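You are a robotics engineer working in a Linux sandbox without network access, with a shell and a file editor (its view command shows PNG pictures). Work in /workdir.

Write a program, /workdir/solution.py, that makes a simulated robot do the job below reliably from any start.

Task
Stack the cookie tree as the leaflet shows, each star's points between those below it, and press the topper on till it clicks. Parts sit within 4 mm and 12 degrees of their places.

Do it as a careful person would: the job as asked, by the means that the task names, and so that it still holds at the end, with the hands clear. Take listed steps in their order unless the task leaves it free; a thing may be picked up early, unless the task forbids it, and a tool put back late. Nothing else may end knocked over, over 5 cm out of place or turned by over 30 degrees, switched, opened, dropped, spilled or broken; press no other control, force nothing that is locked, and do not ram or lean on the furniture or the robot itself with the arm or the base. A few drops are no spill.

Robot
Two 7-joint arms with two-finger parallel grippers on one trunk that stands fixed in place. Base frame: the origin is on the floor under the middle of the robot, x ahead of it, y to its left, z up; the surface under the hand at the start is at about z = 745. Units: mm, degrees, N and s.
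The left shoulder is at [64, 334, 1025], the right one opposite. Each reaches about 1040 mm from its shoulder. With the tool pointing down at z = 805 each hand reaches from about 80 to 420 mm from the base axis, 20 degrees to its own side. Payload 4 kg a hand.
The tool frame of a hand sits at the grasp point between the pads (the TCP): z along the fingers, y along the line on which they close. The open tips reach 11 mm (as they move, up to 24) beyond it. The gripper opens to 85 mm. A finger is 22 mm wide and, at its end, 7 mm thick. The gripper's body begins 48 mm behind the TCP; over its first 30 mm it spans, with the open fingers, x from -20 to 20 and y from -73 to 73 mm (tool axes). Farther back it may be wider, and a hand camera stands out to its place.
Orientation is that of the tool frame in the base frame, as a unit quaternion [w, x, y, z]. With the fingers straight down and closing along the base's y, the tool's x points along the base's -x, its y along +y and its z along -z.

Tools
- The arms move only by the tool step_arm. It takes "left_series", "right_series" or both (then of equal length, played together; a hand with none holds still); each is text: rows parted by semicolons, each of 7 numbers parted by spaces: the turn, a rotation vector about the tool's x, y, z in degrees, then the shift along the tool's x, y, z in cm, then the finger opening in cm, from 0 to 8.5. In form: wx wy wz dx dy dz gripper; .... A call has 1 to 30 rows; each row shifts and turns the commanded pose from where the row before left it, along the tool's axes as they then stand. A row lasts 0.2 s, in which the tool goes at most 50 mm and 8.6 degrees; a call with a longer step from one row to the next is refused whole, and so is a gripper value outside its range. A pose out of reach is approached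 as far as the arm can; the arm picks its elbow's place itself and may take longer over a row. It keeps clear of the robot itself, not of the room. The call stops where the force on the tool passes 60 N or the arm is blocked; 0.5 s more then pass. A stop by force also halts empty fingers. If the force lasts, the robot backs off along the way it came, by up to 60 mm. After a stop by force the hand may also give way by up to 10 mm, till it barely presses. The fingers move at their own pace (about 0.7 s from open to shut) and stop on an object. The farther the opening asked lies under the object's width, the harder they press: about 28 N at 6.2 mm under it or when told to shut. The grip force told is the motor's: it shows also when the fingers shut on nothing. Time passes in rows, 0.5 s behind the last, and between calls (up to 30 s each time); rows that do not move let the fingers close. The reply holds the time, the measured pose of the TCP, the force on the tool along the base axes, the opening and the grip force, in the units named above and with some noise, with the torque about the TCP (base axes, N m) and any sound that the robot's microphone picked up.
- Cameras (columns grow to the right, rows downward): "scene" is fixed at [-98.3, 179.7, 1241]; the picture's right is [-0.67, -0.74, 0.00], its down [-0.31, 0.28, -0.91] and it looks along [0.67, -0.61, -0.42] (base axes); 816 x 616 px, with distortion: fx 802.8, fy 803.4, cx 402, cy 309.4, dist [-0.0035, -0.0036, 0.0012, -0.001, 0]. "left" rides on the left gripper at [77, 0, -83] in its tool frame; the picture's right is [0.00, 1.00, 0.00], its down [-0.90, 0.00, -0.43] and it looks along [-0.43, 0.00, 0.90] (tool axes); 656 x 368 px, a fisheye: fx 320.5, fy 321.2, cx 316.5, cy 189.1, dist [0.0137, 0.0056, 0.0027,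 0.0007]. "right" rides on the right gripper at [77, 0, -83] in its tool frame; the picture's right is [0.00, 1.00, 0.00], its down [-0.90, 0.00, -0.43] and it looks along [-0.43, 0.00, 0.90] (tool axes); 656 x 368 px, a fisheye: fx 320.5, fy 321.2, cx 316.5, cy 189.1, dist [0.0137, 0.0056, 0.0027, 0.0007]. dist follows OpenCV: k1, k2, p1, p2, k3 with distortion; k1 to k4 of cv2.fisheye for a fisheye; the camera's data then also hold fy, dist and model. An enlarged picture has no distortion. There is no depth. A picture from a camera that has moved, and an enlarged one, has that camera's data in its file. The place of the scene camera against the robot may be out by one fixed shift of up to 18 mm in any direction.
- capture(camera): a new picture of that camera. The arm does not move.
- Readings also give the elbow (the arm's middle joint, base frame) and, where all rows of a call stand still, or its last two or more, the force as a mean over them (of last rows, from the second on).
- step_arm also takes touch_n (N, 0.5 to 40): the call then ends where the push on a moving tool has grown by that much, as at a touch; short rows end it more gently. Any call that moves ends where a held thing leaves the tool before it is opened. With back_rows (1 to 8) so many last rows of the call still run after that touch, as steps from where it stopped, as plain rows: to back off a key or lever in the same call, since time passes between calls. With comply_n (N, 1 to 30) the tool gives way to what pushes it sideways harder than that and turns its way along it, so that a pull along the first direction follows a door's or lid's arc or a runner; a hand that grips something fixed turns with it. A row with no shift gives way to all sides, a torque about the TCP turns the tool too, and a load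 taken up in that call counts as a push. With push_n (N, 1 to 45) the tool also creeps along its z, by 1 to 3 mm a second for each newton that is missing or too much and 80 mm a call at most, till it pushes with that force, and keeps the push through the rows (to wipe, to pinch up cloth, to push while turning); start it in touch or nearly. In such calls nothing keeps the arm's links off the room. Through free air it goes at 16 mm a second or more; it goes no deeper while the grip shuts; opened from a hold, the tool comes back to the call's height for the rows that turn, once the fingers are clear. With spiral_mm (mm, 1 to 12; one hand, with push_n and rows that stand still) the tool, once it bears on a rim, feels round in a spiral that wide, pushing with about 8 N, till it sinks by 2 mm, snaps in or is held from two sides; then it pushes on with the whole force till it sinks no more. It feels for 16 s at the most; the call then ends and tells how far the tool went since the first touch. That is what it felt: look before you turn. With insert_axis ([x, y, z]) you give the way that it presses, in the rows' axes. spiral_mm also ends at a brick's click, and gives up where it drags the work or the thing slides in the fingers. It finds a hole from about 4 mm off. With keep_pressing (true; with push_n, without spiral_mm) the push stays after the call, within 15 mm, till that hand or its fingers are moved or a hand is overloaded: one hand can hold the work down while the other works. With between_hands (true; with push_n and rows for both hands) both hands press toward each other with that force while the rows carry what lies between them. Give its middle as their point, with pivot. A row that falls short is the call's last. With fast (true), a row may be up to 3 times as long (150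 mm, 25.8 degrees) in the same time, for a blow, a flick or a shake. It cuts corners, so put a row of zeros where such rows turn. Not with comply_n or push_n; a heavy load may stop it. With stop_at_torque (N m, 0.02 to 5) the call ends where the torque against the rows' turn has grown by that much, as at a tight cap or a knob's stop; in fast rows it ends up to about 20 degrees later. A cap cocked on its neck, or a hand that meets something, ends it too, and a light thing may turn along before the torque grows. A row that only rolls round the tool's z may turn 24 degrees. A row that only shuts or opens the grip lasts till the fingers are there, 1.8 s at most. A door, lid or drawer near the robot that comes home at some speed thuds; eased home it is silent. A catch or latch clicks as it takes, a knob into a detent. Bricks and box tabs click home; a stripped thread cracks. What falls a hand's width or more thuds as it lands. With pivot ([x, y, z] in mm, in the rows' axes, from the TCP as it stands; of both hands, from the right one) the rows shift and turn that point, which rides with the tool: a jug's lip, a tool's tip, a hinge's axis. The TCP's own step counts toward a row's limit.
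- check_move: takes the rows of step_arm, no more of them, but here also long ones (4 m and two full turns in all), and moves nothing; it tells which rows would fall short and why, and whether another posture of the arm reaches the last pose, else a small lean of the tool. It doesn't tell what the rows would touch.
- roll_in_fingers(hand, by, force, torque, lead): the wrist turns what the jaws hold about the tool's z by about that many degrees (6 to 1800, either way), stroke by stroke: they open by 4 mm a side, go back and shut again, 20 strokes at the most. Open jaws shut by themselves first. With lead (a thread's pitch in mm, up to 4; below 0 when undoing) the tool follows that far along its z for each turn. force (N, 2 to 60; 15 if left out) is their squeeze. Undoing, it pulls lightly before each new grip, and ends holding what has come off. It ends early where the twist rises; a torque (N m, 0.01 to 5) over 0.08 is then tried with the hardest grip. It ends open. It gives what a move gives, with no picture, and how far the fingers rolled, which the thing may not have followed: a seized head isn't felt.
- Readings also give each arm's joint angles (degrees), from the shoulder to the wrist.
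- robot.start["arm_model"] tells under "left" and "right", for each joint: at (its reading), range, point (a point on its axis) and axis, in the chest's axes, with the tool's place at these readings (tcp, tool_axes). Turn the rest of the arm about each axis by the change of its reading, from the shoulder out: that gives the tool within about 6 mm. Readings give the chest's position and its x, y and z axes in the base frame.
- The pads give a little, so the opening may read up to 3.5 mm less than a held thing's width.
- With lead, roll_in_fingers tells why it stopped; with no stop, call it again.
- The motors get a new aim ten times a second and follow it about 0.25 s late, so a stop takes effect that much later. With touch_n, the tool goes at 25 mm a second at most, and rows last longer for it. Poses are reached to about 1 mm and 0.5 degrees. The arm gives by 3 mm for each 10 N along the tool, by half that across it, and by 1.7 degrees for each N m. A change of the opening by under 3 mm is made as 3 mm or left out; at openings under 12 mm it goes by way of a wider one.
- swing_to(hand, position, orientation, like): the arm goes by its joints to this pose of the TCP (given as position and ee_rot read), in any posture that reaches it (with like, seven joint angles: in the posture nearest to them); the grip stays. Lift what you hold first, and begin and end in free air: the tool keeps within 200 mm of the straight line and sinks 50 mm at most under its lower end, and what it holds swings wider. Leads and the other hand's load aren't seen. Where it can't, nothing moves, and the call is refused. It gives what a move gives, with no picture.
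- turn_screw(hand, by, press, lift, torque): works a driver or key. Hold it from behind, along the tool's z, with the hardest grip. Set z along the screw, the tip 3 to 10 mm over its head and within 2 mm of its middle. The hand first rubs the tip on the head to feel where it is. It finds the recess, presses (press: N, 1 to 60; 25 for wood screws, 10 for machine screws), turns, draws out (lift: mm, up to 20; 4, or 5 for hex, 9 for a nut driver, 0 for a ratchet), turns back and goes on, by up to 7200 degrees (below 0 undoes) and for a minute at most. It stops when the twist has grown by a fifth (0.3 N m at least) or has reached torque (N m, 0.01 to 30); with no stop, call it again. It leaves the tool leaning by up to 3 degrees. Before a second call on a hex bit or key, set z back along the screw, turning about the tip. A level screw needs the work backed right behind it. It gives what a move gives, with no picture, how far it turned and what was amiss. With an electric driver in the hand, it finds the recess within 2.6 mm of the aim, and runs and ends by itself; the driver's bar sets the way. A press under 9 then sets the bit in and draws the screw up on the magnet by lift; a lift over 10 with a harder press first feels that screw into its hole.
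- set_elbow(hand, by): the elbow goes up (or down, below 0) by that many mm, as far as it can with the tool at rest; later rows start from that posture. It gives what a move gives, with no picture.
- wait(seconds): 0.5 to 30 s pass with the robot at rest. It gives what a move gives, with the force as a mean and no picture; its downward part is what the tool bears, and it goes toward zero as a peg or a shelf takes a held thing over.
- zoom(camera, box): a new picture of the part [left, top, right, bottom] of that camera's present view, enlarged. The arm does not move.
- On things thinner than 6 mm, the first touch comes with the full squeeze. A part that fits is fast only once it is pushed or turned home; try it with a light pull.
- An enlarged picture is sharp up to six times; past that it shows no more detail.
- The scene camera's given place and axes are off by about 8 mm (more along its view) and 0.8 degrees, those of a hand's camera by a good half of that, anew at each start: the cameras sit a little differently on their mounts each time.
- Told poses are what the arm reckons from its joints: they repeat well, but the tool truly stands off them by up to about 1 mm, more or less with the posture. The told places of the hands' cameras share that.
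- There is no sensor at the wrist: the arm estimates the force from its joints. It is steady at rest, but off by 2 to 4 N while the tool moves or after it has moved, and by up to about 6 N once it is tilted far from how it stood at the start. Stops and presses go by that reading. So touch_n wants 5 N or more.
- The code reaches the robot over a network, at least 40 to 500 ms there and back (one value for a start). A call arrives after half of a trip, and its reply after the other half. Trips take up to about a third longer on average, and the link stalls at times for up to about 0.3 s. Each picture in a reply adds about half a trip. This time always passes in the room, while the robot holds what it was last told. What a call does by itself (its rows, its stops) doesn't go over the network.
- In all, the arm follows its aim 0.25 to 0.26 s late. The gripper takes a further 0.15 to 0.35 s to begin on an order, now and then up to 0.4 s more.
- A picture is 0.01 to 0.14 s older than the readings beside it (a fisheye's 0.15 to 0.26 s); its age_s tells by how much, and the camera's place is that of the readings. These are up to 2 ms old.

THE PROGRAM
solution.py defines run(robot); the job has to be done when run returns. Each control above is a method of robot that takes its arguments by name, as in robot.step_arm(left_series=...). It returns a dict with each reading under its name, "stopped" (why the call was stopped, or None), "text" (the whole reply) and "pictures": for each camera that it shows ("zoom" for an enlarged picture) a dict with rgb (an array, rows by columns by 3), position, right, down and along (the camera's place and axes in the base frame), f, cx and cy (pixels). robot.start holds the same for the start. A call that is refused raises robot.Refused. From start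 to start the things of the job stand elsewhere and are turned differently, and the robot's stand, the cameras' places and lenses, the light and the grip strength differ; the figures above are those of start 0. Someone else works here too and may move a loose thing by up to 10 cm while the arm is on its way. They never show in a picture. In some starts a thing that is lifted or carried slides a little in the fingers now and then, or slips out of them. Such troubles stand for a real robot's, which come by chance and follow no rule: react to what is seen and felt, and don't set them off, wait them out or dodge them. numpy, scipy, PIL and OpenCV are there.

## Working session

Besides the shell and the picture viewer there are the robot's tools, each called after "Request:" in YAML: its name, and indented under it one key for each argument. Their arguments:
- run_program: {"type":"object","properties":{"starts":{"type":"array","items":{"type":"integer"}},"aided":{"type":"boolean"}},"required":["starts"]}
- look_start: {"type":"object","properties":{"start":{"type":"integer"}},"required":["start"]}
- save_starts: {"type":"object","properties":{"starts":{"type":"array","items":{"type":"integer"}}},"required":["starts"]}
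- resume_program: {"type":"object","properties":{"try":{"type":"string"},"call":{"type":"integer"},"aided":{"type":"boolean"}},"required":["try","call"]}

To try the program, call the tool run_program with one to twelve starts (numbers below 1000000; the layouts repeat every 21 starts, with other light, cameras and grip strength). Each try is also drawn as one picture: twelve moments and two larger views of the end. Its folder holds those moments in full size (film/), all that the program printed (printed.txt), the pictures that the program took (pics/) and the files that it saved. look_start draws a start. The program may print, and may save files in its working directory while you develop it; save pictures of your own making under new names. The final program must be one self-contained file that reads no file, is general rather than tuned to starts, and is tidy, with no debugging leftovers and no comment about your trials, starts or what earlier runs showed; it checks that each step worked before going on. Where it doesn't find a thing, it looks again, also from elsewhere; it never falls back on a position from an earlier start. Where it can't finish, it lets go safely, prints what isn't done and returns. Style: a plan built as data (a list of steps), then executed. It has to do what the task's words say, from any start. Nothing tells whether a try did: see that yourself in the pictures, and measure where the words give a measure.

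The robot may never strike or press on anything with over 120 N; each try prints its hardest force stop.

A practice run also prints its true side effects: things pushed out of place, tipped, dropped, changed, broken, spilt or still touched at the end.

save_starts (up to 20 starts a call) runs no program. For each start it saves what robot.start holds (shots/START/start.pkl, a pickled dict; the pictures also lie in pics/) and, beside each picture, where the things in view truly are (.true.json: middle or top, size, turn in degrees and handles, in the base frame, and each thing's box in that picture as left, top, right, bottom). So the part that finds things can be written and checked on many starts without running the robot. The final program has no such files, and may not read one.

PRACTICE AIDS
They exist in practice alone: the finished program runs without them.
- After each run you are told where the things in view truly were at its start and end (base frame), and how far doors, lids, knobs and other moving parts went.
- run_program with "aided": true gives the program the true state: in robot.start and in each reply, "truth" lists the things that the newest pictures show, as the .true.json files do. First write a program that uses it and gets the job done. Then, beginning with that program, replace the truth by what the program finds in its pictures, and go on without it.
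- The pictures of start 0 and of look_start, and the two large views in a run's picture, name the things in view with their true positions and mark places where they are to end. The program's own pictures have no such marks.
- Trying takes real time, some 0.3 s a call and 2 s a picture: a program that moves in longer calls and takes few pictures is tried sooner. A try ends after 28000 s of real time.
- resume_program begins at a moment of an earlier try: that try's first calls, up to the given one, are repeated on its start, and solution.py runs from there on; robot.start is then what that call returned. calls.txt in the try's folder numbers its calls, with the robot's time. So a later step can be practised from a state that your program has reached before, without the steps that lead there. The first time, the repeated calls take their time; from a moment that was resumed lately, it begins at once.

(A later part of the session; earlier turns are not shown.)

```bash
cd /workdir && cat src/a_geometry.py src/b_shapes.py src/c_vision.py
```

```text
"""Stacks the cookie tree with the right arm, guided by that hand's camera.

Lengths are in mm, angles in degrees, forces in N. A pose is a 4 x 4 matrix in the base frame.
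"""
from collections import namedtuple
from dataclasses import dataclass
from functools import cached_property, lru_cache
from itertools import cycle

import cv2
import numpy as np
from scipy.ndimage import gaussian_filter1d, maximum_filter1d
from scipy.spatial.transform import Rotation

# ---------------------------------------------------------------- poses

X, Y, UP = np.eye(3)
inverse, length = np.linalg.inv, np.linalg.norm


def unit(vectors):
    return vectors / (length(vectors, axis=-1, keepdims=True) + 1e-12)


def wrap(angle, period=360):
    return (angle + period / 2) % period - period / 2


def turn(vector):
    return Rotation.from_rotvec(np.asarray(vector, float), degrees=True).as_matrix()


def turn_vector(axes):
    return Rotation.from_matrix(axes).as_rotvec(degrees=True)


def bearing(vector):
    return np.degrees(np.arctan2(vector[1], vector[0]))


def heading(angle):
    return turn(UP * angle)[:, 0]


def pose(position=(0, 0, 0), axes=np.eye(3)):
    frame = np.eye(4)
    frame[:3, :3], frame[:3, 3] = axes, position
    return frame


def upright(position, yaw=0):
    return pose(position, turn(UP * yaw))


def placed(frame, points):
    return np.asarray(points, float) @ frame[:3, :3].T + frame[:3, 3]


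def shifted(frame, shift):
    return pose(frame[:3, 3] + shift, frame[:3, :3])


def nudged(frame, step, axes=np.eye(3)):
    """The frame shifted by step[:3] and turned about its origin by step[3:], both along axes."""
    return pose(frame[:3, 3] + axes @ step[:3], turn(axes @ step[3:]) @ frame[:3, :3])


def blend(first, second, share):
    way = np.append(second[:3, 3] - first[:3, 3], turn_vector(second[:3, :3] @ first[:3, :3].T))
    return nudged(first, share * way)


def raised(frame, height):
    """The frame lifted to the height, unless it is higher already."""
    return shifted(frame, UP * max(0, height - frame[2, 3]))


def apart(first, second):
    return length(first[:3, 3] - second[:3, 3])


def lean(frame):
    return np.degrees(np.arccos(np.clip(frame[2, 2], -1, 1)))


def yaw_of(frame):
    return bearing(frame[:3, 1]) - 90


def pointing(azimuth, tilt):
    """Tool axes with the fingers tilted toward azimuth and the camera behind them."""
    return turn(UP * azimuth) @ turn(Y * (180 - tilt))


def grid(*ranges):
    return np.stack(np.meshgrid(*ranges, indexing='ij'), -1).reshape(-1, len(ranges)).astype(float)


def circle(radius, height, count=60):
    angles = np.arange(count) * 2 * np.pi / count
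    return np.column_stack([radius * np.cos(angles), radius * np.sin(angles), np.full(count, height)])


def lathed(*profile):
    return np.vstack([circle(radius, height) for radius, height in profile])


def box_points(middle, half, gap=6):
    """Points all over the faces of a box."""
    points = grid(*[np.linspace(-1, 1, int(2 * side / gap) + 2) for side in half])
    return points[abs(points).max(1) == 1] * half + middle


# ---------------------------------------------------------------- shapes of the things

TABLE = 745.
BOARD_HALF = np.array([135., 130., 5.])
RISER_RADIUS, RISER_HEIGHT = 14., 6.
STAND_RADIUS, STAND_HEIGHT, DOWEL_LENGTH = 70., 22., 152.
LEAFLET_WIDTH, LEAFLET_HEIGHT, LEAFLET_LEAN = 420., 297., 28.
TIP_HEIGHT = TABLE + STAND_HEIGHT + DOWEL_LENGTH


def silhouette(solids, eye, count):
    """Points and tangents of the outer contour of a union of convex solids, seen from `eye`."""
    along = unit(np.vstack(solids).mean(0) - eye)
    aside = unit(np.cross(along, np.eye(3)[abs(along).argmin()]))
    basis = np.array([aside, np.cross(along, aside)]).T

    def flat(points):
        return (points - eye) @ basis / ((points - eye) @ along)[:, None] * length(eye)

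    hulls = [solid[cv2.convexHull(flat(solid).astype(np.float32), returnPoints=False)[:, 0]] for solid in solids]
    sides = [np.roll(flat(hull), -1, 0) - flat(hull) for hull in hulls]
    gap = sum(length(side, axis=1).sum() for side in sides) / count
    contours = []
    for index, (hull, side) in enumerate(zip(hulls, sides)):
        ends = np.append(0, np.cumsum(length(side, axis=1)))
        marks = np.interp(np.arange(gap / 2, ends[-1], gap), ends, np.arange(len(ends)))
        corner = marks.astype(int)
        edges = (np.roll(hull, -1, 0) - hull)[corner]
        points = hull[corner] + edges * (marks - corner)[:, None]
        outside = flat(points) + .4 * unit(side[corner])[:, ::-1] * [1, -1]
        free = np.ones(len(points), bool)
        for other in set(range(len(hulls))) - {index}:
            offsets = outside[:, None] - flat(hulls[other])
            free &= (sides[other][:, 0] * offsets[..., 1] < sides[other][:, 1] * offsets[..., 0]).any(1)
        contours.append(np.hstack([points, unit(edges)])[free])
    return np.hsplit(np.vstack(contours), 2)


def rim(radius, height, count):
    points = circle(radius, height, count)
    return points, unit(np.cross(UP, points))


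def line(start, end, count):
    return np.linspace(start, end, count), np.tile(unit(np.subtract(end, start)), (count, 1))


def joined(*outlines):
    return [np.vstack(part) for part in zip(*outlines)]


class Shape:
    """A thing made of convex solids, known by its silhouette. `marks` are further shapes on it."""
    channel, marks, soft = 'colour', (), False

    def __init__(self, *solids, detail=140):
        self.solids, self.detail = solids, detail

    def outline(self, eye):
        return silhouette(self.solids, eye, self.detail)


class Icing:
    """The green top of a star cookie; the origin is the middle of the cookie's underside."""
    channel, soft = 'green', True
    TOP, FOOT, HOLE = 11.0, 10.15, 5.2
    PEARL = lathed((2.1, 11), (1.9, 11.8), (1, 12.6))[::3]

    def __init__(self, apex, notch, pearls):
        middles = circle(pearls, 0, 6)
        self.marks = [Shape(*[self.PEARL + middle for middle in middles], detail=200)]
        corners = circle(1, 0, 12) * np.tile([apex, notch], 6)[:, None]
        sides = np.roll(corners, -1, 0) - corners
        shares = np.linspace(.1, .9, 12)
        points = (corners[:, None] + sides[:, None] * shares[:, None]).reshape(-1, 3)
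        clear = (length(points[:, None] - middles, axis=2).min(1) > 3.8) & (length(points, axis=1) < apex - 5)
        self.points, self.tangents = points[clear], np.repeat(unit(sides), len(shares), 0)[clear]

    def outline(self, eye):
        hole, around = rim(self.HOLE, 0, 12)
        points, tangents = joined((self.points, self.tangents), (hole, -around))
        facing = (np.cross(tangents, UP) * (eye - points)).sum(1) > 0
        return points + np.where(facing, self.FOOT, self.TOP)[:, None] * UP, -tangents


class Mint(Shape):
    """A ring with rounded rims; the origin is its middle."""
    RADIUS, HEIGHT, ROUND, HOLE = 12.49, 12.0, 2.0, 4.9

    def __init__(self):
        quarter = np.radians([0, 30, 60, 90])
        radii = self.RADIUS - self.ROUND * (1 - np.cos(quarter))
        heights = self.HEIGHT / 2 - self.ROUND * (1 - np.sin(quarter))
        super().__init__(lathed(*zip(radii, heights), *zip(radii, -heights)))

    def outline(self, eye):
        """The silhouette and, of the face that is turned to the eye, the near lip of the hole."""
        side = np.sign(eye[2])
        steep = np.arctan2(abs(eye[2]) - self.HEIGHT / 2, length(eye[:2]))
        points, tangents = rim(self.HOLE + self.ROUND * (1 - np.sin(steep)),
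                               side * (self.HEIGHT / 2 - self.ROUND * (1 - np.cos(steep))), 60)
        near = (points[:, :2] @ unit(eye[:2]) > (2 if steep < 1.2 else -9)) & (steep > .2)
        return joined(super().outline(eye), (points[near], tangents[near]))


def spike(count, apex, notch, blunt):
    """The corners of one blunted point of a star."""
    foot = notch * heading(180 / count)[:2]
    half = np.array([foot, [apex, 0] + (foot - [apex, 0]) * blunt / (apex - foot[0])])
    return np.vstack([half, half[::-1] * [1, -1]])


def all_round(count, points):
    return [placed(upright((0, 0, 0), 360 * k / count), points) for k in range(count)]


def prism(corners, *layers):
    """A solid between the corners and the axis, built of layers (height, how far drawn in)."""
    inward = np.array([[.9, .7], [1.6, .3], [1.6, -.3], [.9, -.7]])
    return np.vstack([np.insert(np.vstack([corners - inward * inset, [0, 0]]), 2, height, 1) for height, inset in layers])


class Cookie(Shape):
    """A star cookie without its icing; the origin is the middle of its underside."""
    THICKNESS = 9.8

    def __init__(self, radius):
        corners = spike(6, 1.02 * radius + 2, .466 * radius + 2, .02 * radius + 3.8)
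        super().__init__(*all_round(6, prism(corners, (0, 0), (self.THICKNESS, 0))), detail=200)
        flanks = [line(start, end, 10) for points in all_round(6, np.insert(corners, 2, 0, 1)) for start, end in (points[:2], points[2:])]
        self.inner = joined(rim(5, 0, 24), *[(points[1:-1], tangents[1:-1]) for points, tangents in flanks])

    def outline(self, eye):
        """The silhouette and, if the underside shows, its edges."""
        return joined(super().outline(eye), *[self.inner] * int(eye[2] < 0))


def topper_shape():
    """A star in the x-z plane on a round socket; the origin is the middle of the socket's mouth."""
    stood = pose(UP * 31.25, np.array([UP, X, Y]).T)
    star = all_round(5, prism(spike(5, 21, 10.15, .57), (-5, 1.4), (-4.2, 0), (4.2, 0), (5, 1.4)))
    socket = lathed((9.6, 0), (10.1, .5), (10.1, 16), (7, 20))
    return Shape(socket, *[placed(stood, solid) for solid in star], detail=360)


class Dowel(Shape):
    """The tip and the sides of the top `shown` mm of the dowel; the origin is the tip."""

    def __init__(self, shown):
        super().__init__(lathed((2.03, 0), (4.02, -4), (4.02, -shown)))
        self.shown = shown

    def outline(self, eye):
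        points, tangents = super().outline(eye)
        above_cut = points[:, 2] > .01 - self.shown
        return points[above_cut], tangents[above_cut]


class Lines:
    """A thing known by edges that show from any side."""
    channel, marks, soft = 'colour', (), False

    def __init__(self, *outlines):
        self.points, self.tangents = joined(*outlines)

    def outline(self, eye):
        return self.points, self.tangents


CORNERS = grid([-1, 1], [-1, 1], [-1, 1])
BOARD = Shape(CORNERS * BOARD_HALF)
RISER = lathed((RISER_RADIUS, 0), (RISER_RADIUS, RISER_HEIGHT))
STAND_SOLIDS = [lathed((4, 0), (4, -DOWEL_LENGTH)), lathed((STAND_RADIUS, 0), (STAND_RADIUS, STAND_HEIGHT)) - UP * (TIP_HEIGHT - TABLE)]
STAND = Lines(rim(STAND_RADIUS - 1, -DOWEL_LENGTH, 40), line(UP * -140, UP * -5, 10))
LEAFLET = Lines(line((0, -205, 0), (0, 205, 0), 24),
                *[line((0, y, 5), (0, y, 200), 12) for y in (-LEAFLET_WIDTH / 2, LEAFLET_WIDTH / 2)])
LEAFLET_STRIPS = [CORNERS * [3, LEAFLET_WIDTH / 2, 5] + UP * height for height in np.arange(5, LEAFLET_HEIGHT, 10)]


# ---------------------------------------------------------------- the hand, and the parts that it takes

WIDE_OPEN, FINGER_GAP = 85., 15.
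GRAZING = .17
HAND_BLOCKS = [((0, 0, -63), (22, 75, 15)), ((-43, 0, -105), (13, 18, 22)),
               ((80, 0, -104), (12, 15, 21)), ((85, 0, -114), (19, 15, 8)), ((59, 0, -158), (24, 48, 16))]

Grip = namedtuple('Grip', 'hand width squeeze cost stacks', defaults=[True])


@dataclass(eq=False)
class Kind:
    name: str
    shape: object    # what it is best measured by
    body: Shape
    radius: float
    foot: float      # height of the origin above the underside
    height: float    # what it adds to the tree
    rests: list      # ways in which it may lie on a spot
    falls: list      # further ways, once it has fallen
    turns: list      # turns that leave it looking the same
    grips: list

    def seen_as(self, frame, *eyes):
        """The shape to look for: its best one, unless that is an icing turned away or seen nearly edge-on."""
        steepness = unit(placed(inverse(frame), eyes) - UP * Icing.TOP)[:, 2].min()
        return self.shape if steepness > GRAZING else self.body


@dataclass(eq=False)
class Part:
    kind: Kind
    frame: np.ndarray

    @property
    def solids(self):
        return [placed(self.frame, solid) for solid in self.kind.body.solids]

    @property
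    def points(self):
        return np.vstack(self.solids)

    @property
    def middle(self):
        return (self.points.min(0) + self.points.max(0)) / 2

    @property
    def bottom(self):
        return self.points[:, 2].min()


@dataclass(eq=False)
class Hold(Part):
    """A part in the fingers: its frame is in the tool's axes, and `stretch` is how the grip deforms it."""
    grip: Grip
    stretch: tuple = (0, 0, 0)


def finger_reach(opening):
    """How far the finger tips stand out beyond the TCP."""
    return 24 - .935 * (57.15 - np.sqrt(57.15 ** 2 - (opening / 2 - 5.1) ** 2))


def finger_blocks(opening):
    """Middle and half size, in the tool frame, of both pads and of the links behind them."""
    tip, inner = finger_reach(opening), opening / 2
    blocks = [((0, inner + 3.8, tip - 19), (11, 3.6, 19)), ((0, inner + 14, tip - 42), (14, 9, 28)),
              ((0, inner / 2 + 14, -58), (20, inner / 2 + 14, 12))]
    return [(np.multiply(middle, (1, side, 1)), np.array(half)) for middle, half in blocks for side in (-1, 1)]


@lru_cache
def hand_points(*openings):
    """Points over the whole hand, in the tool frame, with the fingers at each of the openings."""
    points = [box_points(*block) for block in HAND_BLOCKS]
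    points.append(lathed(*[(42, height) for height in range(-78, -310, -8)]))
    for opening in openings:
        fingers = np.vstack([box_points(*block, gap=4) for block in finger_blocks(opening)])
        rounded = (abs(fingers[:, 0]) > 10.9) & (fingers[:, 2] > finger_reach(opening) - .1)
        points.append(fingers - rounded[:, None] * np.sign(fingers) * [1.5, 0, 1.5])
    return np.vstack(points)


def pinch(point, tilt, width, inset=(0, 0)):
    """The hand's pose that has the point between its pads, so far inside their lowest corners (across, along)."""
    axes = pointing(0, tilt)
    return pose(point - axes @ [11 - inset[0], 0, finger_reach(width) - inset[1]], axes)


def mirrored(grips):
    """The grips with the camera on the far side: they reach farther out, but the camera would meet the dowel."""
    return [grip._replace(hand=grip.hand @ upright((0, 0, 0), 180), stacks=False) for grip in grips]


def laid(body, axes):
    """The pose in these axes in which the body rests on the origin."""
    points = np.vstack(body.solids) @ axes.T
    return pose(-np.append((points.min(0) + points.max(0))[:2] / 2, points[:, 2].min()), axes)


def star_kind(name, radius):
    """A star is held by two neighbouring points, which leaves its hole free for the dowel.

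    The further grips take one that has fallen, to lay it down afresh.
< truncated lines 397-436 >
...39, 7, cost, stacks=False)
              for tilt, inset, cost in ((35, (11, 7), 2), (-62, (4, 2), 0), (-90, (11, 2.5), 2), (90, (11, 2.5), 8),
                                        (-132, (18, 2), 10), (132, (4, 2), 10))]
    attitudes = np.vstack([grid(range(0, 360, 4), [98], [0]), grid(range(0, 360, 10), (82, 98, 116), (-27, 0, 27))])
    return Kind('topper', shape, shape, 28, 0, 52, rests=[upright((0, 0, 0), yaw) for yaw in range(0, 180, 12)],
                falls=[laid(shape, turn(UP * yaw) @ turn(X * tilt) @ turn(UP * spin)) for yaw, tilt, spin in attitudes],
                turns=[upright((0, 0, 0), yaw) for yaw in (0, 180)], grips=grips + mirrored(grips[1:3]))


STARS = [star_kind(name, radius) for name, radius in
         (('giant', 62.5), ('large', 55), ('broad', 47.5), ('medium', 40), ('small', 32.5), ('tiny', 26))]
MINT, TOPPER = mint_kind(), topper_kind()
STACK = [kind for star in STARS for kind in (star, MINT)] + [TOPPER]


# ---------------------------------------------------------------- pictures and model fitting

NEAR, FAR = (2, 1.2, .7, .5), (3, 2, 1.2, .7, .5)
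VIEW_SLACK, EDGE_BIAS = .5, 1 / 2500
CLEAR_SIGHT, FAIR_SIGHT = .6, .45

Edges = namedtuple('Edges', 'view points pixels normals weights scale')
Fit = namedtuple('Fit', 'frame support stretch', defaults=[(0, 0, 0)])


def sample(image, pixels):
    pixels = np.nan_to_num(pixels).clip(-1e4, 1e4).astype(np.float32)
    return cv2.remap(image, pixels[..., 0], pixels[..., 1], cv2.INTER_LINEAR, borderMode=cv2.BORDER_REPLICATE)


class Lens:
    """Projects points into a picture taken from the pose `camera`."""

    def __init__(self, picture, camera):
        self.camera = camera
        self.focal = np.array([picture['f'], picture.get('fy', picture['f'])])
        self.middle = np.array([picture['cx'], picture['cy']])
        self.size = np.array(picture['rgb'].shape[1::-1])
        self.bend = [*picture['dist'][::-1], 1] if picture.get('model') == 'fisheye' else None

    @property
    def eye(self):
        return self.camera[:3, 3]

    def project(self, points):
        local = (points - self.eye) @ self.camera[:3, :3]
        if self.bend is None:
            return local[..., :2] / np.maximum(local[..., 2:], 1) * self.focal + self.middle
        aside = length(local[..., :2], axis=-1, keepdims=True) + 1e-9
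        angle = np.arctan2(aside, local[..., 2:])
        return local[..., :2] / aside * angle * np.polyval(self.bend, angle ** 2) * self.focal + self.middle

    def ray(self, pixel):
        flat = (pixel - self.middle) / self.focal
        if self.bend is not None:
            angle = bent = length(flat) + 1e-9
            for _ in range(5):
                angle = bent / np.polyval(self.bend, angle ** 2)
            flat = flat / bent * np.tan(angle)
        return self.camera[:3, :3] @ np.append(flat, 1)

    def at_height(self, pixel, height):
        ray = self.ray(pixel)
        return self.eye + ray * (height - self.eye[2]) / ray[2]

    def pixels_per_mm(self, point):
        return length(np.diff(self.project(np.array([point, point + self.camera[:3, 0]])), axis=0))

    def frames(self, pixels, margin=3):
        return np.all((pixels > margin) & (pixels < self.size - 1 - margin), axis=-1)


class View(Lens):
    """A picture of the hand camera. The fingers, and any further blinds (frame, half size), block its sight."""

    def __init__(self, picture, told, correction, hand, opening):
        super().__init__(picture, told @ correction)
        self.told, self.hand = told, hand
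        self.blinds = [(hand @ pose(middle), half + .2) for middle, half in finger_blocks(opening)]
        self.colour = picture['rgb'].astype(np.float32)
        self.fields = {}

    @cached_property
    def green(self):
        red, green, blue = cv2.split(cv2.GaussianBlur(self.colour, (0, 0), .5))
        return (300 * (green - red) / (red + green + blue + 30))[..., None]

    @cached_property
    def gold(self):
        _, green, blue = cv2.split(cv2.GaussianBlur(self.colour, (0, 0), 1))
        yellow = np.log((green + 8) / (blue + 8))
        return yellow - np.median(yellow)

    def shows(self, points):
        seen = self.frames(self.project(points))
        for frame, half in self.blinds:
            eye = placed(inverse(frame), self.eye)
            way = placed(inverse(frame), points) - eye + 1e-9
            low, high = (-half - eye) / way, (half - eye) / way
            enters, leaves = np.minimum(low, high).max(-1), np.maximum(low, high).min(-1)
            seen &= ~((enters < leaves) & (enters < 1) & (leaves > 0))
        return seen

    def clear_of(self, solids):
        """The mask of the pixels that show neither the solids nor the fingers."""
        mask = np.ones(self.size[::-1], np.uint8)
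        for solid in solids + [placed(frame, CORNERS * half) for frame, half in self.blinds]:
            pixels = self.project(solid)
            if self.frames(pixels, -100).any():
                cv2.fillConvexPoly(mask, cv2.convexHull(pixels.round().astype(np.int32)), 0)
        return cv2.erode(mask, np.ones((7, 7))) > 0

    def gradient(self, channel):
        """Per pixel and colour the gradient as a complex number, and the level of its noise."""
        if channel not in self.fields:
            smooth = cv2.GaussianBlur(getattr(self, channel), (0, 0), .8)
            across, down = (np.atleast_3d(cv2.Sobel(smooth, -1, *order, scale=1 / 8)) for order in ((1, 0), (0, 1)))
            slope = across + 1j * down
            self.fields[channel] = slope, max(.6, float(np.percentile(length(slope, axis=2), 35)))
        return self.fields[channel]

    def directions(self, channel, blur):
        """Edge directions (as doubled angles), near 1 in size on an edge whatever its contrast."""
        key = channel, round(blur, 1)
        if key not in self.fields:
            slope, noise = self.gradient(channel)
            field = (slope ** 2).sum(2) / ((abs(slope) ** 2).sum(2) + (3 * noise) ** 2)
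            self.fields[key] = cv2.GaussianBlur(np.dstack([field.real, field.imag]), (0, 0), blur)
        return self.fields[key]

    def outline(self, points, tangents):
        """Pixels and unit normals of an outline, as complex numbers for the normals."""
        pixels = self.project(points)
        along = unit(self.project(points + .2 * tangents) - pixels)
        return pixels, along[..., 0] * 1j - along[..., 1]


def visible_outline(shape, frame, view):
    own, tangents = shape.outline(placed(inverse(frame), view.eye))
    points = placed(frame, own)
    seen = view.shows(points)
    return own[seen], *view.outline(points[seen], tangents[seen] @ frame[:3, :3].T)


def find_edges(shape, frame, view, reach):
    """For each point of the shape's outline the best edge within `reach` across it."""
    own, pixels, normals = visible_outline(shape, frame, view)
    scale = view.pixels_per_mm(frame[:3, 3])
    normals = np.column_stack([normals.real, normals.imag])
    if not len(own):
        return Edges(view, own, pixels, normals, np.zeros(0), scale)
    reach = max(reach * scale, 2)
    across = np.arange(-np.ceil(reach) - 3, np.ceil(reach) + 3.1, .5)
    line = pixels[:, None] + across[:, None] * normals[:, None]
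    along = normals[:, None, ::-1] * [1, -1] * np.clip(.25 * scale, .4, 2)
    image = getattr(view, shape.channel)
    profile = np.mean([np.atleast_3d(sample(image, line + k * along)) for k in range(-2, 3)], 0)
    slope = 2 * gaussian_filter1d(profile, 1.8, axis=1, order=1, mode='nearest')
    slope = length(slope, axis=2) if shape.channel == 'colour' else np.maximum(slope[..., 0], 0)
    before, here, after = slope[:, :-2], slope[:, 1:-1], slope[:, 2:]
    noise = view.gradient(shape.channel)[1]
    strength = here ** 2 / (here ** 2 + (3 * noise) ** 2)
    across = across[1:-1]
    merit = strength * here ** .5 * np.exp(-(across / reach) ** 2) * (here >= before) * (here > after) * (abs(across) <= reach)
    best = np.arange(len(own)), merit.argmax(1)
    bend = np.minimum(before + after - 2 * here, -1e-6)[best]
    offset = across[best[1]] + np.clip(.25 * (before - after)[best] / bend, -.5, .5)
    return Edges(view, own, pixels + offset[:, None] * normals, normals, strength[best] * (merit[best] > 0), scale)


def misses(edges, frame):
    """How far, in mm, the outline's points lie off the edges found for them."""
    return ((edges.view.project(placed(frame, edges.points)) - edges.pixels) * edges.normals).sum(1) / edges.scale


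def solve(errors, found, step, spread, reach):
    """Robust least squares: the step, expected within `spread` of zero, that makes the errors least."""
    weights = np.concatenate([e.weights / (.4 ** 2 + (2 / e.scale) ** 2) for e in found])
    slack = np.concatenate([np.full(len(e.weights), max(reach / 2, 1 / e.scale)) for e in found])
    error, free = errors(step), np.eye(len(step))[np.flatnonzero(spread)]
    slopes = np.column_stack([(errors(step + .01 * unit_step) - error) * 100 for unit_step in free])
    prior, change = np.diag(1 / np.square(free @ spread)), np.zeros(len(free))
    for _ in range(6):
        weighted = slopes.T * weights / (1 + ((error + slopes @ change) / slack) ** 2) ** 2
        change = -np.linalg.solve(weighted @ slopes + prior, weighted @ error + prior @ free @ step)
    return step + change @ free


def support(edges, frame):
    """The share of the visible outline that lies on an edge."""
    hits = edges.weights * np.exp(-(misses(edges, frame) / max(.35, 1 / edges.scale)) ** 2)
    return hits.sum() / max(len(hits), 30)


def deformation(stretch):
    """A cookie narrowed in its plane along some line (the first two numbers) and grown all round, in per cent."""
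    along, askew, grown = stretch
    size = 100 + grown - np.hypot(np.hypot(along, askew), .3) + .3
    return pose(axes=np.array([[size + along, askew, 0], [askew, size - along, 0], 100 * UP]) / 100)


def refine(shape, guess, views, spread, axes=np.eye(3), reaches=NEAR, stretch=(0, 0, 0), give=(1, 1, 0)):
    """Fits the shape to the edges of the views; `spread` says how far it may shift and turn along the axes.

    The stretch of a soft shape may change by `give`. Blur may move all edges in or out a little,
    and all views but the last may be a little out of place.
    """
    def drawn(step):
        frame = nudged(guess, step[:6], axes) @ deformation(stretch + step[6:9])
        offsets = np.append(step[10:], [0, 0]).reshape(-1, 2)
        return [shifted(frame, view.camera[:3, :2] @ offset) for view, offset in zip(views, offsets)]

    def errors(step):
        return np.concatenate([misses(edges, frame) for edges, frame in zip(found, cycle(drawn(step)))]) + step[9]

    spread = np.hstack([spread, np.multiply(give, shape.soft), EDGE_BIAS * apart(guess, views[-1].camera),
                        np.full(2 * len(views) - 2, VIEW_SLACK)])
    step = np.zeros(len(spread))
    for reach in reaches:
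        layers = [shape, *shape.marks] if reach < 2 else [shape]
        found = [find_edges(layer, frame, view, reach) for layer in layers for view, frame in zip(views, drawn(step))]
        step = solve(errors, found, step, spread, reach).clip(-4 * spread, 4 * spread)
    agreement = np.mean([support(edges, frame) for edges, frame in zip(found, drawn(step))])
    return Fit(nudged(guess, step[:6], axes), agreement, stretch + step[6:9])


def slide(shape, guess, view, reach, level=True):
    """Slides the guess over the picture, at its height or its distance, to where its outline fits best."""
    _, pixels, normals = visible_outline(shape, guess, view)
    if len(pixels) < 20:
        return Fit(guess, 0)
    scale = view.pixels_per_mm(guess[:3, 3])
    blur = max(.7, round(max(.5, reach / 20 - .6) * scale, 0))
    steps = np.arange(0, reach * scale + blur, 1.4 * blur)
    shifts = grid(*[np.concatenate([-steps[:0:-1], steps])] * 2)
    pixels, normals = pixels[::2], normals[::2] ** 2
    spots = pixels + shifts[:, None]
    seen = sample(view.directions(shape.channel, blur), spots) * view.frames(spots)[..., None]
    scores = (seen[..., 0] @ normals.real + seen[..., 1] @ normals.imag) / len(pixels)
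    pixel = view.project(guess[:3, 3]) + shifts[scores.argmax()]
    ray = unit(view.ray(pixel))
    position = view.at_height(pixel, guess[2, 3]) if level and ray[2] < -.5 else view.eye + ray * length(guess[:3, 3] - view.eye)
    return Fit(pose(position, guess[:3, :3]), scores.max())


def best(fits):
    return max(fits, key=lambda fit: fit.support, default=Fit(None, 0))


def crossing(views, fits):
    """Where the lines of sight to the fits meet; where they hardly part, the fits' own depth decides."""
    matrix, sums = np.zeros((3, 3)), np.zeros(3)
    for view, fit in zip(views, fits):
        ray = unit(fit.frame[:3, 3] - view.eye)
        across = np.eye(3) - .998 * np.outer(ray, ray)
        matrix, sums = matrix + across, sums + across @ fit.frame[:3, 3]
    return np.linalg.solve(matrix, sums)


def candidates(shape, guesses, views, reach, tilt=6):
    """Looks for the shape within `reach` of each guess; fits the first and the likeliest to all the views."""
    first, *others = [[slide(shape, guess, view, reach) for view in views] for guess in guesses]
    others.sort(key=lambda fits: -sum(fit.support for fit in fits))
    return [refine(shape, pose(crossing(views, fits), fits[0].frame[:3, :3]), views, [3, 3, 3, tilt, tilt, 6], reaches=FAR)
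            for fits in (first, *others[:3 + len(others) // 50])]


def locate(shape, guesses, views, reach, tilt=6):
    return best(candidates(shape, guesses, views, reach, tilt))


def settled(shape, fit, views):
    """The fit made level, if it is nearly so and the views bear that out."""
    over = pose(axes=turn(X * 180 * (lean(fit.frame) > 90)))
    if lean(fit.frame @ over) > 6:
        return fit
    guess = upright(fit.frame[:3, 3], yaw_of(fit.frame @ over)) @ over
    level = refine(shape, guess, views, [2, 2, 2, 0, 0, 3], stretch=fit.stretch)
    return level if level.support > fit.support - .05 else fit


def calibrate(shape, guess, views):
    """The correction of the camera's told pose that makes all views agree on a star at its height."""
    fits = [locate(shape, [shifted(guess, UP * lift) for lift in (0, -7, 7, -14)], [view], 22) for view in views]
    good = [(fit, view) for fit, view in zip(fits, views) if fit.support > .6]
    found = [find_edges(layer, fit.frame, view, .5) for fit, view in good for layer in (shape, *shape.marks)]
    if len(good) < len(views) - 1:
        return None

    def errors(step):
        for edges in found:
            edges.view.camera = edges.view.told @ nudged(np.eye(4), step[:6])
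        return np.concatenate([misses(edges, nudged(guess, step[6:])) for edges in found])

    step = np.zeros(12)
    for reach in (60, 20, 6, 3, 3):
        step = solve(errors, found, step, [3, 3, 3, .3, .3, .3, 9, 9, 0, 6, 6, 5], reach)
    return nudged(np.eye(4), step[:6]) if np.median(abs(errors(step))) < 1 else None
```

```bash
cd /workdir && sed -n 275,337p src/b_shapes.py; cat src/d_detect.py src/e_arm.py
```

```text
    """The pose in these axes in which the body rests on the origin."""
    points = np.vstack(body.solids) @ axes.T
    return pose(-np.append((points.min(0) + points.max(0))[:2] / 2, points[:, 2].min()), axes)


def star_kind(name, radius):
    """A star is held by two neighbouring points, which leaves its hole free for the dowel.

    The further grips take one that has fallen, to lay it down afresh.
    """
    apex, notch, pearls, width = .989 * radius - .42, .466 * radius - .24, .7085 * radius + 2.82, radius + 2.6
    body, flip = Cookie(radius), pose(UP * Cookie.THICKNESS, turn(X * 180))
    tips, between = (-.866 * radius, 0, 5.5), upright((0, 0, 0), 30)
    grips = [Grip(between @ pinch(tips, 20, width, (6.07, 2.05)), width, 7, 0)]
    grips += [Grip(side @ between @ pinch(tips, tilt, width, inset), width, 7, cost, stacks=False)
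              for side, cost in ((np.eye(4), 1), (flip, 0))
              for tilt, inset in ((40, (4, 2)), (47, (3.5, 2)), (70, (8, 5)), (90, (11, 7)))]
    attitudes = np.vstack([grid([0], [0], range(0, 60, 6)), grid(range(0, 360, 60), [14], range(0, 60, 10)),
                           grid(range(0, 360, 30), [28], range(0, 60, 10)), grid(range(0, 360, 20), [45, 62, 76], [30]),
                           grid(range(0, 180, 12), [90], [30])])
    return Kind(f'{name} star', Icing(apex, notch, pearls), body, radius, 0, 10.8,
                rests=[upright((0, 0, 0), yaw) for yaw in range(0, 60, 6)],
                falls=[laid(body, turn(UP * yaw) @ turn(Y * (tilt + over)) @ turn(UP * spin))
                       for yaw, tilt, spin in attitudes for over in (0, 180)],
                turns=[upright((0, 0, 0), yaw) for yaw in range(0, 360, 60)], grips=grips + mirrored(grips[:3]))


def mint_kind():
    """A mint is held across its middle, with the hand leaning back from the dowel."""
    def grips(*tilts):
        return [Grip(pinch(((2.2 - (6 - lift) * np.cos(np.radians(tilt))) / np.sin(np.radians(tilt)), 0, lift - 6), tilt, 25),
                     25, 8, abs(tilt - 38) / 8 + 2 * (lift > 2)) for tilt in tilts for lift in (1.5, 3.5)]

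    shape = Mint()
    leaning = [pose(UP * 12, turn(UP * yaw) @ turn(Y * tilt)) for tilt in (30, 48, 68) for yaw in range(0, 360, 24)]
    standing = [pose(UP * 12.5, turn(UP * yaw) @ turn(Y * 90)) for yaw in range(0, 180, 18)]
    return Kind('mint', shape, shape, 12.5, 6, 12, rests=[pose(UP * 6), *leaning, *standing], falls=[],
                turns=[pose(axes=turn(X * flip) @ turn(UP * yaw)) for flip in (0, 180) for yaw in range(0, 360, 5)],
                grips=grips(22, 30, 38, 44, 50, 62, 75, 90) + mirrored(grips(38, 50, 62)))


def topper_kind():
    """The topper is held from above by the flat faces of its star.

    The further grips, on the faces or the side points, take one that is far out or has fallen, to stand it up afresh.
    """
    shape, across = topper_shape(), upright((0, 0, 0), 90)
    grips = [Grip(pinch((-11, 0, 24), 0, 10), 10, 8, 0), Grip(pinch(UP * 34, 32, 10, (11, 6)), 10, 8, 0, stacks=False)]
    grips += [Grip(across @ pinch(UP * 37.6, tilt, 39, inset), 39, 7, cost, stacks=False)
              for tilt, inset, cost in ((35, (11, 7), 2), (-62, (4, 2), 0), (-90, (11, 2.5), 2), (90, (11, 2.5), 8),
                                        (-132, (18, 2), 10), (132, (4, 2), 10))]
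    attitudes = np.vstack([grid(range(0, 360, 4), [98], [0]), grid(range(0, 360, 10), (82, 98, 116), (-27, 0, 27))])
    return Kind('topper', shape, shape, 28, 0, 52, rests=[upright((0, 0, 0), yaw) for yaw in range(0, 180, 12)],
                falls=[laid(shape, turn(UP * yaw) @ turn(X * tilt) @ turn(UP * spin)) for yaw, tilt, spin in attitudes],
                turns=[upright((0, 0, 0), yaw) for yaw in (0, 180)], grips=grips + mirrored(grips[1:3]))


STARS = [star_kind(name, radius) for name, radius in
         (('giant', 62.5), ('large', 55), ('broad', 47.5), ('medium', 40), ('small', 32.5), ('tiny', 26))]
MINT, TOPPER = mint_kind(), topper_kind()
STACK = [kind for star in STARS for kind in (star, MINT)] + [TOPPER]


# ---------------------------------------------------------------- finding things in wide pictures

WORK_AREA = np.array([[290., -1080.], [930., 120.]])
TABLE_MIDDLE = np.array([540., -480., TABLE])


def in_work_area(points):
    return np.all((points[..., :2] > WORK_AREA[0]) & (points[..., :2] < WORK_AREA[1]), axis=-1)


def table_grid(cell, height):
    xs, ys = (np.arange(low, high, cell) for low, high in WORK_AREA.T)
    return grid(xs, ys, [height]).reshape(len(xs), len(ys), 3)


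def scan(shape, axes, spots, views):
    """Tries the shape in each of the axes at each spot, and gives the pose that most edges agree with."""
    fits = []
    for attitude in axes:
        points, tangents = spots[:, None] + shape.points @ attitude.T, shape.tangents @ attitude.T
        votes, seen = 0, 0
        for view in views:
            pixels, normals = view.outline(points, tangents)
            field, inside = sample(view.directions('colour', 2), pixels), view.frames(pixels)
            votes += ((field[..., 0] * (normals ** 2).real + field[..., 1] * (normals ** 2).imag) * inside).sum(1)
            seen += inside.sum(1)
        scores = votes / (seen + len(tangents))
        fits.append(Fit(pose(spots[scores.argmax()], attitude), scores.max()))
    return best(fits)


def nearest_views(views, point, count=3):
    def worth(view):
        return view.shows(point + circle(70, 0, 12)).mean() * unit(view.eye - point)[2]
    return [view for view in sorted(views, key=worth)[-count:] if worth(view) > .15] or views


def find_stand(views, tree_tip=None):
    """The pose of the dowel's tip. A stand with parts on it is sought near where it was, and by its rim alone."""
    spots = grid(np.arange(340, 850, 6), np.arange(-950, 50, 6), [TIP_HEIGHT])
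    if tree_tip is not None:
        spots = spots[length(spots - tree_tip, axis=1) < 130]
    rough = scan(STAND, [np.eye(3)], spots, views).frame
    views = nearest_views(views, rough[:3, 3] - UP * 100)
    fit = refine(STAND, rough, views, [9, 9, 0, 0, 0, 0], reaches=(6, 4, 3))
    if tree_tip is None:
        fit = refine(Dowel(DOWEL_LENGTH), fit.frame, views, [3, 3, 1, 0, 0, 0], reaches=(3, 2, 1))
    return fit


def find_leaflet(views):
    """The pose of the middle of the leaflet's lower edge."""
    axes = [turn(UP * yaw) @ turn(Y * LEAFLET_LEAN) for yaw in range(-9, 10, 3)]
    rough = scan(LEAFLET, axes, grid(np.arange(680, 920, 6), np.arange(-760, -140, 8), [TABLE + 2]), views).frame
    views = nearest_views(views, rough[:3, 3])
    return refine(LEAFLET, rough, views, [9, 9, 1, 0, 2, 3], reaches=(10, 6, 4, 2))


def find_boards(views):
    """The poses of the two boards: the largest patches that are browner than the table."""
    cell = 4
    points = table_grid(cell, TABLE + 2 * BOARD_HALF[2])
    weights = np.array([view.shows(points) * unit(view.eye - points)[..., 2] ** 10 + 1e-9 for view in views])
    colours = np.array([sample(view.colour, view.project(points)) for view in views])
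    brown = (np.log((colours[..., 1] + 5) / (colours[..., 2] + 5)) * weights).sum(0) / weights.sum(0)
    wood = np.clip((brown - np.percentile(brown, 40) - .1) / .15, 0, 1).astype(np.float32)
    offsets = grid(*[np.arange(-55, 56) * cell] * 2, [0])
    boards = []
    for _ in range(2):
        fits = []
        for yaw in range(0, 90, 3):
            out = abs(offsets @ turn(UP * yaw)).max(1).reshape(111, 111) - BOARD_HALF[:2].mean()
            scores = cv2.filter2D(wood, -1, (out < 0) - 1. * ((out > 0) & (out < 20)), borderType=cv2.BORDER_CONSTANT)
            spot = points[np.unravel_index(scores.argmax(), scores.shape)]
            fits.append(Fit(upright(spot - UP * BOARD_HALF[2], yaw), scores.max()))
        rough = best(fits).frame
        near = nearest_views(views, rough[:3, 3], 4)
        boards.append(best(refine(BOARD, rough @ upright((0, 0, 0), yaw), near, [9, 9, .3, 0, 0, 4],
                                  reaches=(7, 5, 3, 2)) for yaw in (0, 90)))
        wood[abs(placed(inverse(rough), points)).max(2) < BOARD_HALF[0] + 5] = 0
    return boards


def distinct(spots, gap):
    """The places of the spots (score, place), the highest score first, without those near a better one."""
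    kept = []
    for _, point in sorted(spots, key=lambda spot: -spot[0]):
        if all(length(point - other) > gap for other in kept):
            kept.append(point)
    return kept


def blobs(view, mask, height, smallest):
    """Area in square mm and place, at the given height, of each patch of the mask."""
    count, _, stats, middles = cv2.connectedComponentsWithStats(mask.astype(np.uint8))
    for index in range(1, count):
        if stats[index, cv2.CC_STAT_AREA] < 30 or unit(view.ray(middles[index]))[2] > -.5:
            continue
        point, right, down = (view.at_height(middles[index] + step, height) for step in ([0, 0], [1, 0], [0, 1]))
        area = stats[index, cv2.CC_STAT_AREA] * length(np.cross(right - point, down - point))
        if area > smallest and in_work_area(point):
            yield area, point


def green_spots(views, known, radius):
    masks = [(view.green[..., 0] > 0) & view.clear_of(known) for view in views]
    return distinct([spot for view, mask in zip(views, masks) for spot in blobs(view, mask, TABLE + 27, 250)], .7 * radius)


def gold_spots(views, known, radius):
    masks = [(view.gold > .95) & view.clear_of(known) for view in views]
    return distinct([spot for view, mask in zip(views, masks) for spot in blobs(view, mask, TABLE + 30, 120)], 1.2 * radius)


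def odd_spots(views, known, radius):
    """Places with sharp edges in all directions that the known solids do not account for."""
    def blurred(image, spread=4):
        return cv2.GaussianBlur(image.astype(np.float32), (0, 0), spread)

    cell = 3
    points, votes, weights = table_grid(cell, TABLE + 11), 0, .05
    for view in views:
        (slope, noise), clear, pixels = view.gradient('colour'), view.clear_of(known), view.project(points)
        faint = (3 * noise) ** 2 + (.08 * blurred(view.colour).mean(2)) ** 2
        field = clear * (slope ** 2).sum(2) / ((abs(slope) ** 2).sum(2) + faint)
        oddness = blurred(abs(field)) - np.hypot(blurred(field.real), blurred(field.imag))
        weight = sample(blurred(clear) ** 2, pixels) * view.frames(pixels) * unit(view.eye - points)[..., 2] ** 2
        votes, weights = votes + weight * sample(oddness, pixels), weights + weight
    scores = blurred(votes / weights, radius / 2 / cell)
    peaks = (scores == cv2.dilate(scores, np.ones((7, 7)))) & (scores > .05) & (length(points - TABLE_MIDDLE, axis=2) < 600)
    return distinct(zip(scores[peaks], points[peaks]), 1.6 * radius)


def plain_side_shows(kind, frame, views):
    """Whether a view looks onto the underside of a star in this pose, and finds it not green."""
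    view = min(views, key=lambda view: unit(placed(inverse(frame), view.eye))[2])
    face = view.project(placed(frame, circle(.35 * kind.radius, 0, 12)))
    return unit(placed(inverse(frame), view.eye))[2] < -GRAZING and np.median(sample(view.green, face[None])) < 0


def identify(kinds, ground, views):
    """The part of one of the kinds that the views show near this point of the ground, however it lies."""
    for fallen in (False, True):
        found = []
        for kind in kinds:
            guesses = [shifted(way, ground) for way in (kind.falls if fallen else kind.rests)]
            shapes = [kind.seen_as(guess, *[view.eye for view in views]) for guess in guesses]
            for shape in set(shapes):
                own = [guess for guess, other in zip(guesses, shapes) if other is shape]
                found += [(fit, kind, shape) for fit in candidates(shape, own, views, 22 + fallen * kind.radius / 4)
                          if fit.support > CLEAR_SIGHT and TABLE - 7 < Part(kind, fit.frame).bottom < ground[2] + 25
                          and (shape is kind.shape or plain_side_shows(kind, fit.frame, views))]
        if found:
            fit, kind, shape = max(found, key=lambda option: option[0].support)
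            return Part(kind, settled(shape, fit, views).frame)
    return None


# ---------------------------------------------------------------- the arm and its camera

SHOULDER = np.array([60., -335., 1025.])
UPPER_ARM, FOREARM, WRIST_TO_TCP = 420., 314., 309.5
MOST_STRAIN = 1.25

Posture = namedtuple('Posture', 'span bearing bend roll')


class Trouble(Exception):
    """Something did not go as it should; the step may be tried again."""


def posture(hand):
    """How the right arm, with its elbow up, stands to bring the hand to this pose."""
    wrist = placed(hand, UP * -WRIST_TO_TCP) - SHOULDER
    span, along = length(wrist), unit(wrist)
    cosine = min(1, (UPPER_ARM ** 2 + span ** 2 - FOREARM ** 2) / (2 * UPPER_ARM * span))
    elbow = UPPER_ARM * (cosine * along + np.sqrt(1 - cosine ** 2) * unit(UP - along * along[2]))
    forearm = unit(wrist - elbow) @ hand[:3, :3]
    return Posture(span, bearing(wrist), np.degrees(np.arccos(forearm[2])), bearing(forearm))


def strain(hand):
    """0 for an easy pose of the right arm; from 1 on a joint is too near its limit."""
    span, _, bend, roll = posture(hand)
    return max(0, (span - 665) / 52, (330 - span) / 65, (bend - 95) / 17, (28 - bend) / 18, (abs(roll) - 140) / 28)


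def lifted(hand, height):
    """The hand raised to the height, or as far toward it as the arm gets without stretching."""
    wrist = placed(hand, UP * -WRIST_TO_TCP) - SHOULDER
    return raised(hand, min(height, hand[2, 3] - wrist[2] + np.sqrt(max(0, 700 ** 2 - wrist[:2] @ wrist[:2]))))


def swing_between(start, goal):
    """The turn about the vertical from one pose to the other that keeps the wrist off its end stop."""
    before, after = posture(start), posture(goal)
    expected = after.roll - before.roll + after.bearing - before.bearing
    return expected + wrap(yaw_of(goal) - yaw_of(start) - expected)


def way(start, goal, swing=0, stride=40, twist=8):
    """Poses along the straight line to the goal, turning about the vertical by `swing` and for the rest."""
    rest = turn_vector((turn(UP * swing) @ start[:3, :3]).T @ goal[:3, :3])
    count = int(max(apart(start, goal) / stride, (abs(swing) + length(rest)) / twist)) + 1
    return [pose(start[:3, 3] + share * (goal - start)[:3, 3], turn(UP * swing * share) @ start[:3, :3] @ turn(rest * share))
            for share in np.arange(1, count + 1) / count]


def eased(hand):
    """The pose with the fingers straight down, drawn in to where the wrist can turn freely."""
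    out = (hand[:3, 3] - SHOULDER) * [1, 1, 0]
    return pose(hand[:3, 3] - unit(out) * max(0, length(out) - 480), pointing(yaw_of(hand), 0))


def through(knots, stride, twist):
    return knots[:1] + [step for leg in zip(knots, knots[1:]) for step in way(*leg, swing_between(*leg), stride, twist)]


class Arm:
    """One arm, moved through poses. `hand` is where it is, `aim` where it was last sent."""

    def __init__(self, robot, side):
        self.robot, self.side = robot, side
        self.sounds = ''
        self.read(robot.start)
        self.aim, self.grip = self.hand, WIDE_OPEN

    def read(self, reply):
        axes = Rotation.from_quat(np.roll(reply[f'{self.side}_ee_rot'], -1)).as_matrix()
        self.hand = pose(reply[f'{self.side}_position'], axes)
        self.opening = reply[f'{self.side}_opening']
        self.sounds += str(reply.get('heard') or '')

    def series(self, poses):
        steps = [inverse(before) @ after for before, after in zip([self.aim, *poses], poses)]
        rows = [(*turn_vector(step[:3, :3]), *step[:3, 3] / 10, self.grip / 10) for step in steps]
        return {f'{self.side}_series': '; '.join(' '.join(f'{value:.4f}' for value in row) for row in rows)}

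    def follow(self, poses, **options):
        """Runs through the poses, and tells why if it did not get to their end."""
        for first in range(0, len(poses), 30):
            batch = poses[first:first + 30]
            reply = self.robot.step_arm(**self.series(batch), **options)
            self.read(reply)
            if reply['stopped'] or apart(self.hand, batch[-1]) > 7:
                self.aim = self.hand
                return reply['stopped'] or 'the arm fell short'
            self.aim = blend(batch[-1], self.hand, .25)
        return None

    def move(self, *poses, **options):
        stopped = self.follow([*poses, poses[-1]], **options)
        if stopped:
            raise Trouble(stopped)

    def glide(self, goal, stride=25):
        self.move(*way(self.aim, goal, stride=stride, twist=5))

    def feel(self, goal, force=8, stride=10):
        """Goes to the goal slowly, and tells whether a touch ended the move early."""
        return bool(self.follow(way(self.aim, goal, stride=stride, twist=2) + [goal], touch_n=force))

    def home_in(self, goal):
        """A short move whose remaining error the next move makes up for in full."""
        self.glide(goal, stride=4)
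        self.aim = self.hand

        self.grip = min(opening, WIDE_OPEN)
        self.follow([self.aim])

    def press(self, force):
        """Pushes along the fingers with the force, and eases off again."""
        for push in (force, 5):
            self.follow([self.aim] * 6, push_n=push)
        self.aim = self.hand

    def reaches(self, poses):
        thinned = poses[::-1][::len(poses) // 12 + 1][::-1]
        return 'fall short' not in self.robot.check_move(**self.series(thinned))['text']


class Camera:
    """The camera on an arm's hand; `correction` takes its told pose to its true one."""

    def __init__(self, arm):
        self.arm, self.picture = arm, arm.robot.start['pictures'][arm.side]
        self.told_mount, self.count = inverse(arm.hand) @ self.told(self.picture), 0
        self.correction = np.eye(4)

    @staticmethod
    def told(picture):
        axes = np.column_stack([picture[name] for name in ('right', 'down', 'along')])
        return pose(picture['position'], Rotation.from_matrix(axes).as_matrix())

    @property
    def mount(self):
        return self.told_mount @ self.correction

    @property
    def eye(self):
        return self.mount[:3, 3]

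    def view(self, picture):
        told = self.told(picture)
        self.count += 1
        self.told_mount = blend(self.told_mount, inverse(self.arm.hand) @ told, 1 / self.count)
        return View(picture, told, self.correction, told @ inverse(self.told_mount), self.arm.opening)

    def capture(self):
        return self.view(self.arm.robot.capture(camera=self.arm.side)['pictures'][self.arm.side])

    def zoom(self, points, margin):
        """An enlarged picture of the points and of `margin` mm around them."""
        lens, middle = Lens(self.picture, self.arm.hand @ self.mount), np.mean(points, 0)
        pixels = lens.project(points)
        half = max(55, np.ptp(pixels, axis=0).max() / 2 + margin * lens.pixels_per_mm(middle))
        half = np.minimum(half, lens.size / 2)
        centre = np.clip((pixels.min(0) + pixels.max(0)) / 2, half, lens.size - half)
        box = [int(value) for value in (*(centre - half), *(centre + half))]
        return self.view(self.arm.robot.zoom(camera=self.arm.side, box=box)['pictures']['zoom'])

    def facing(self, point, axes, distance):
        """The hand's pose, in these axes, that has the point in the middle of the picture."""
        return pose(point - axes @ placed(self.mount, UP * distance), axes)
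```

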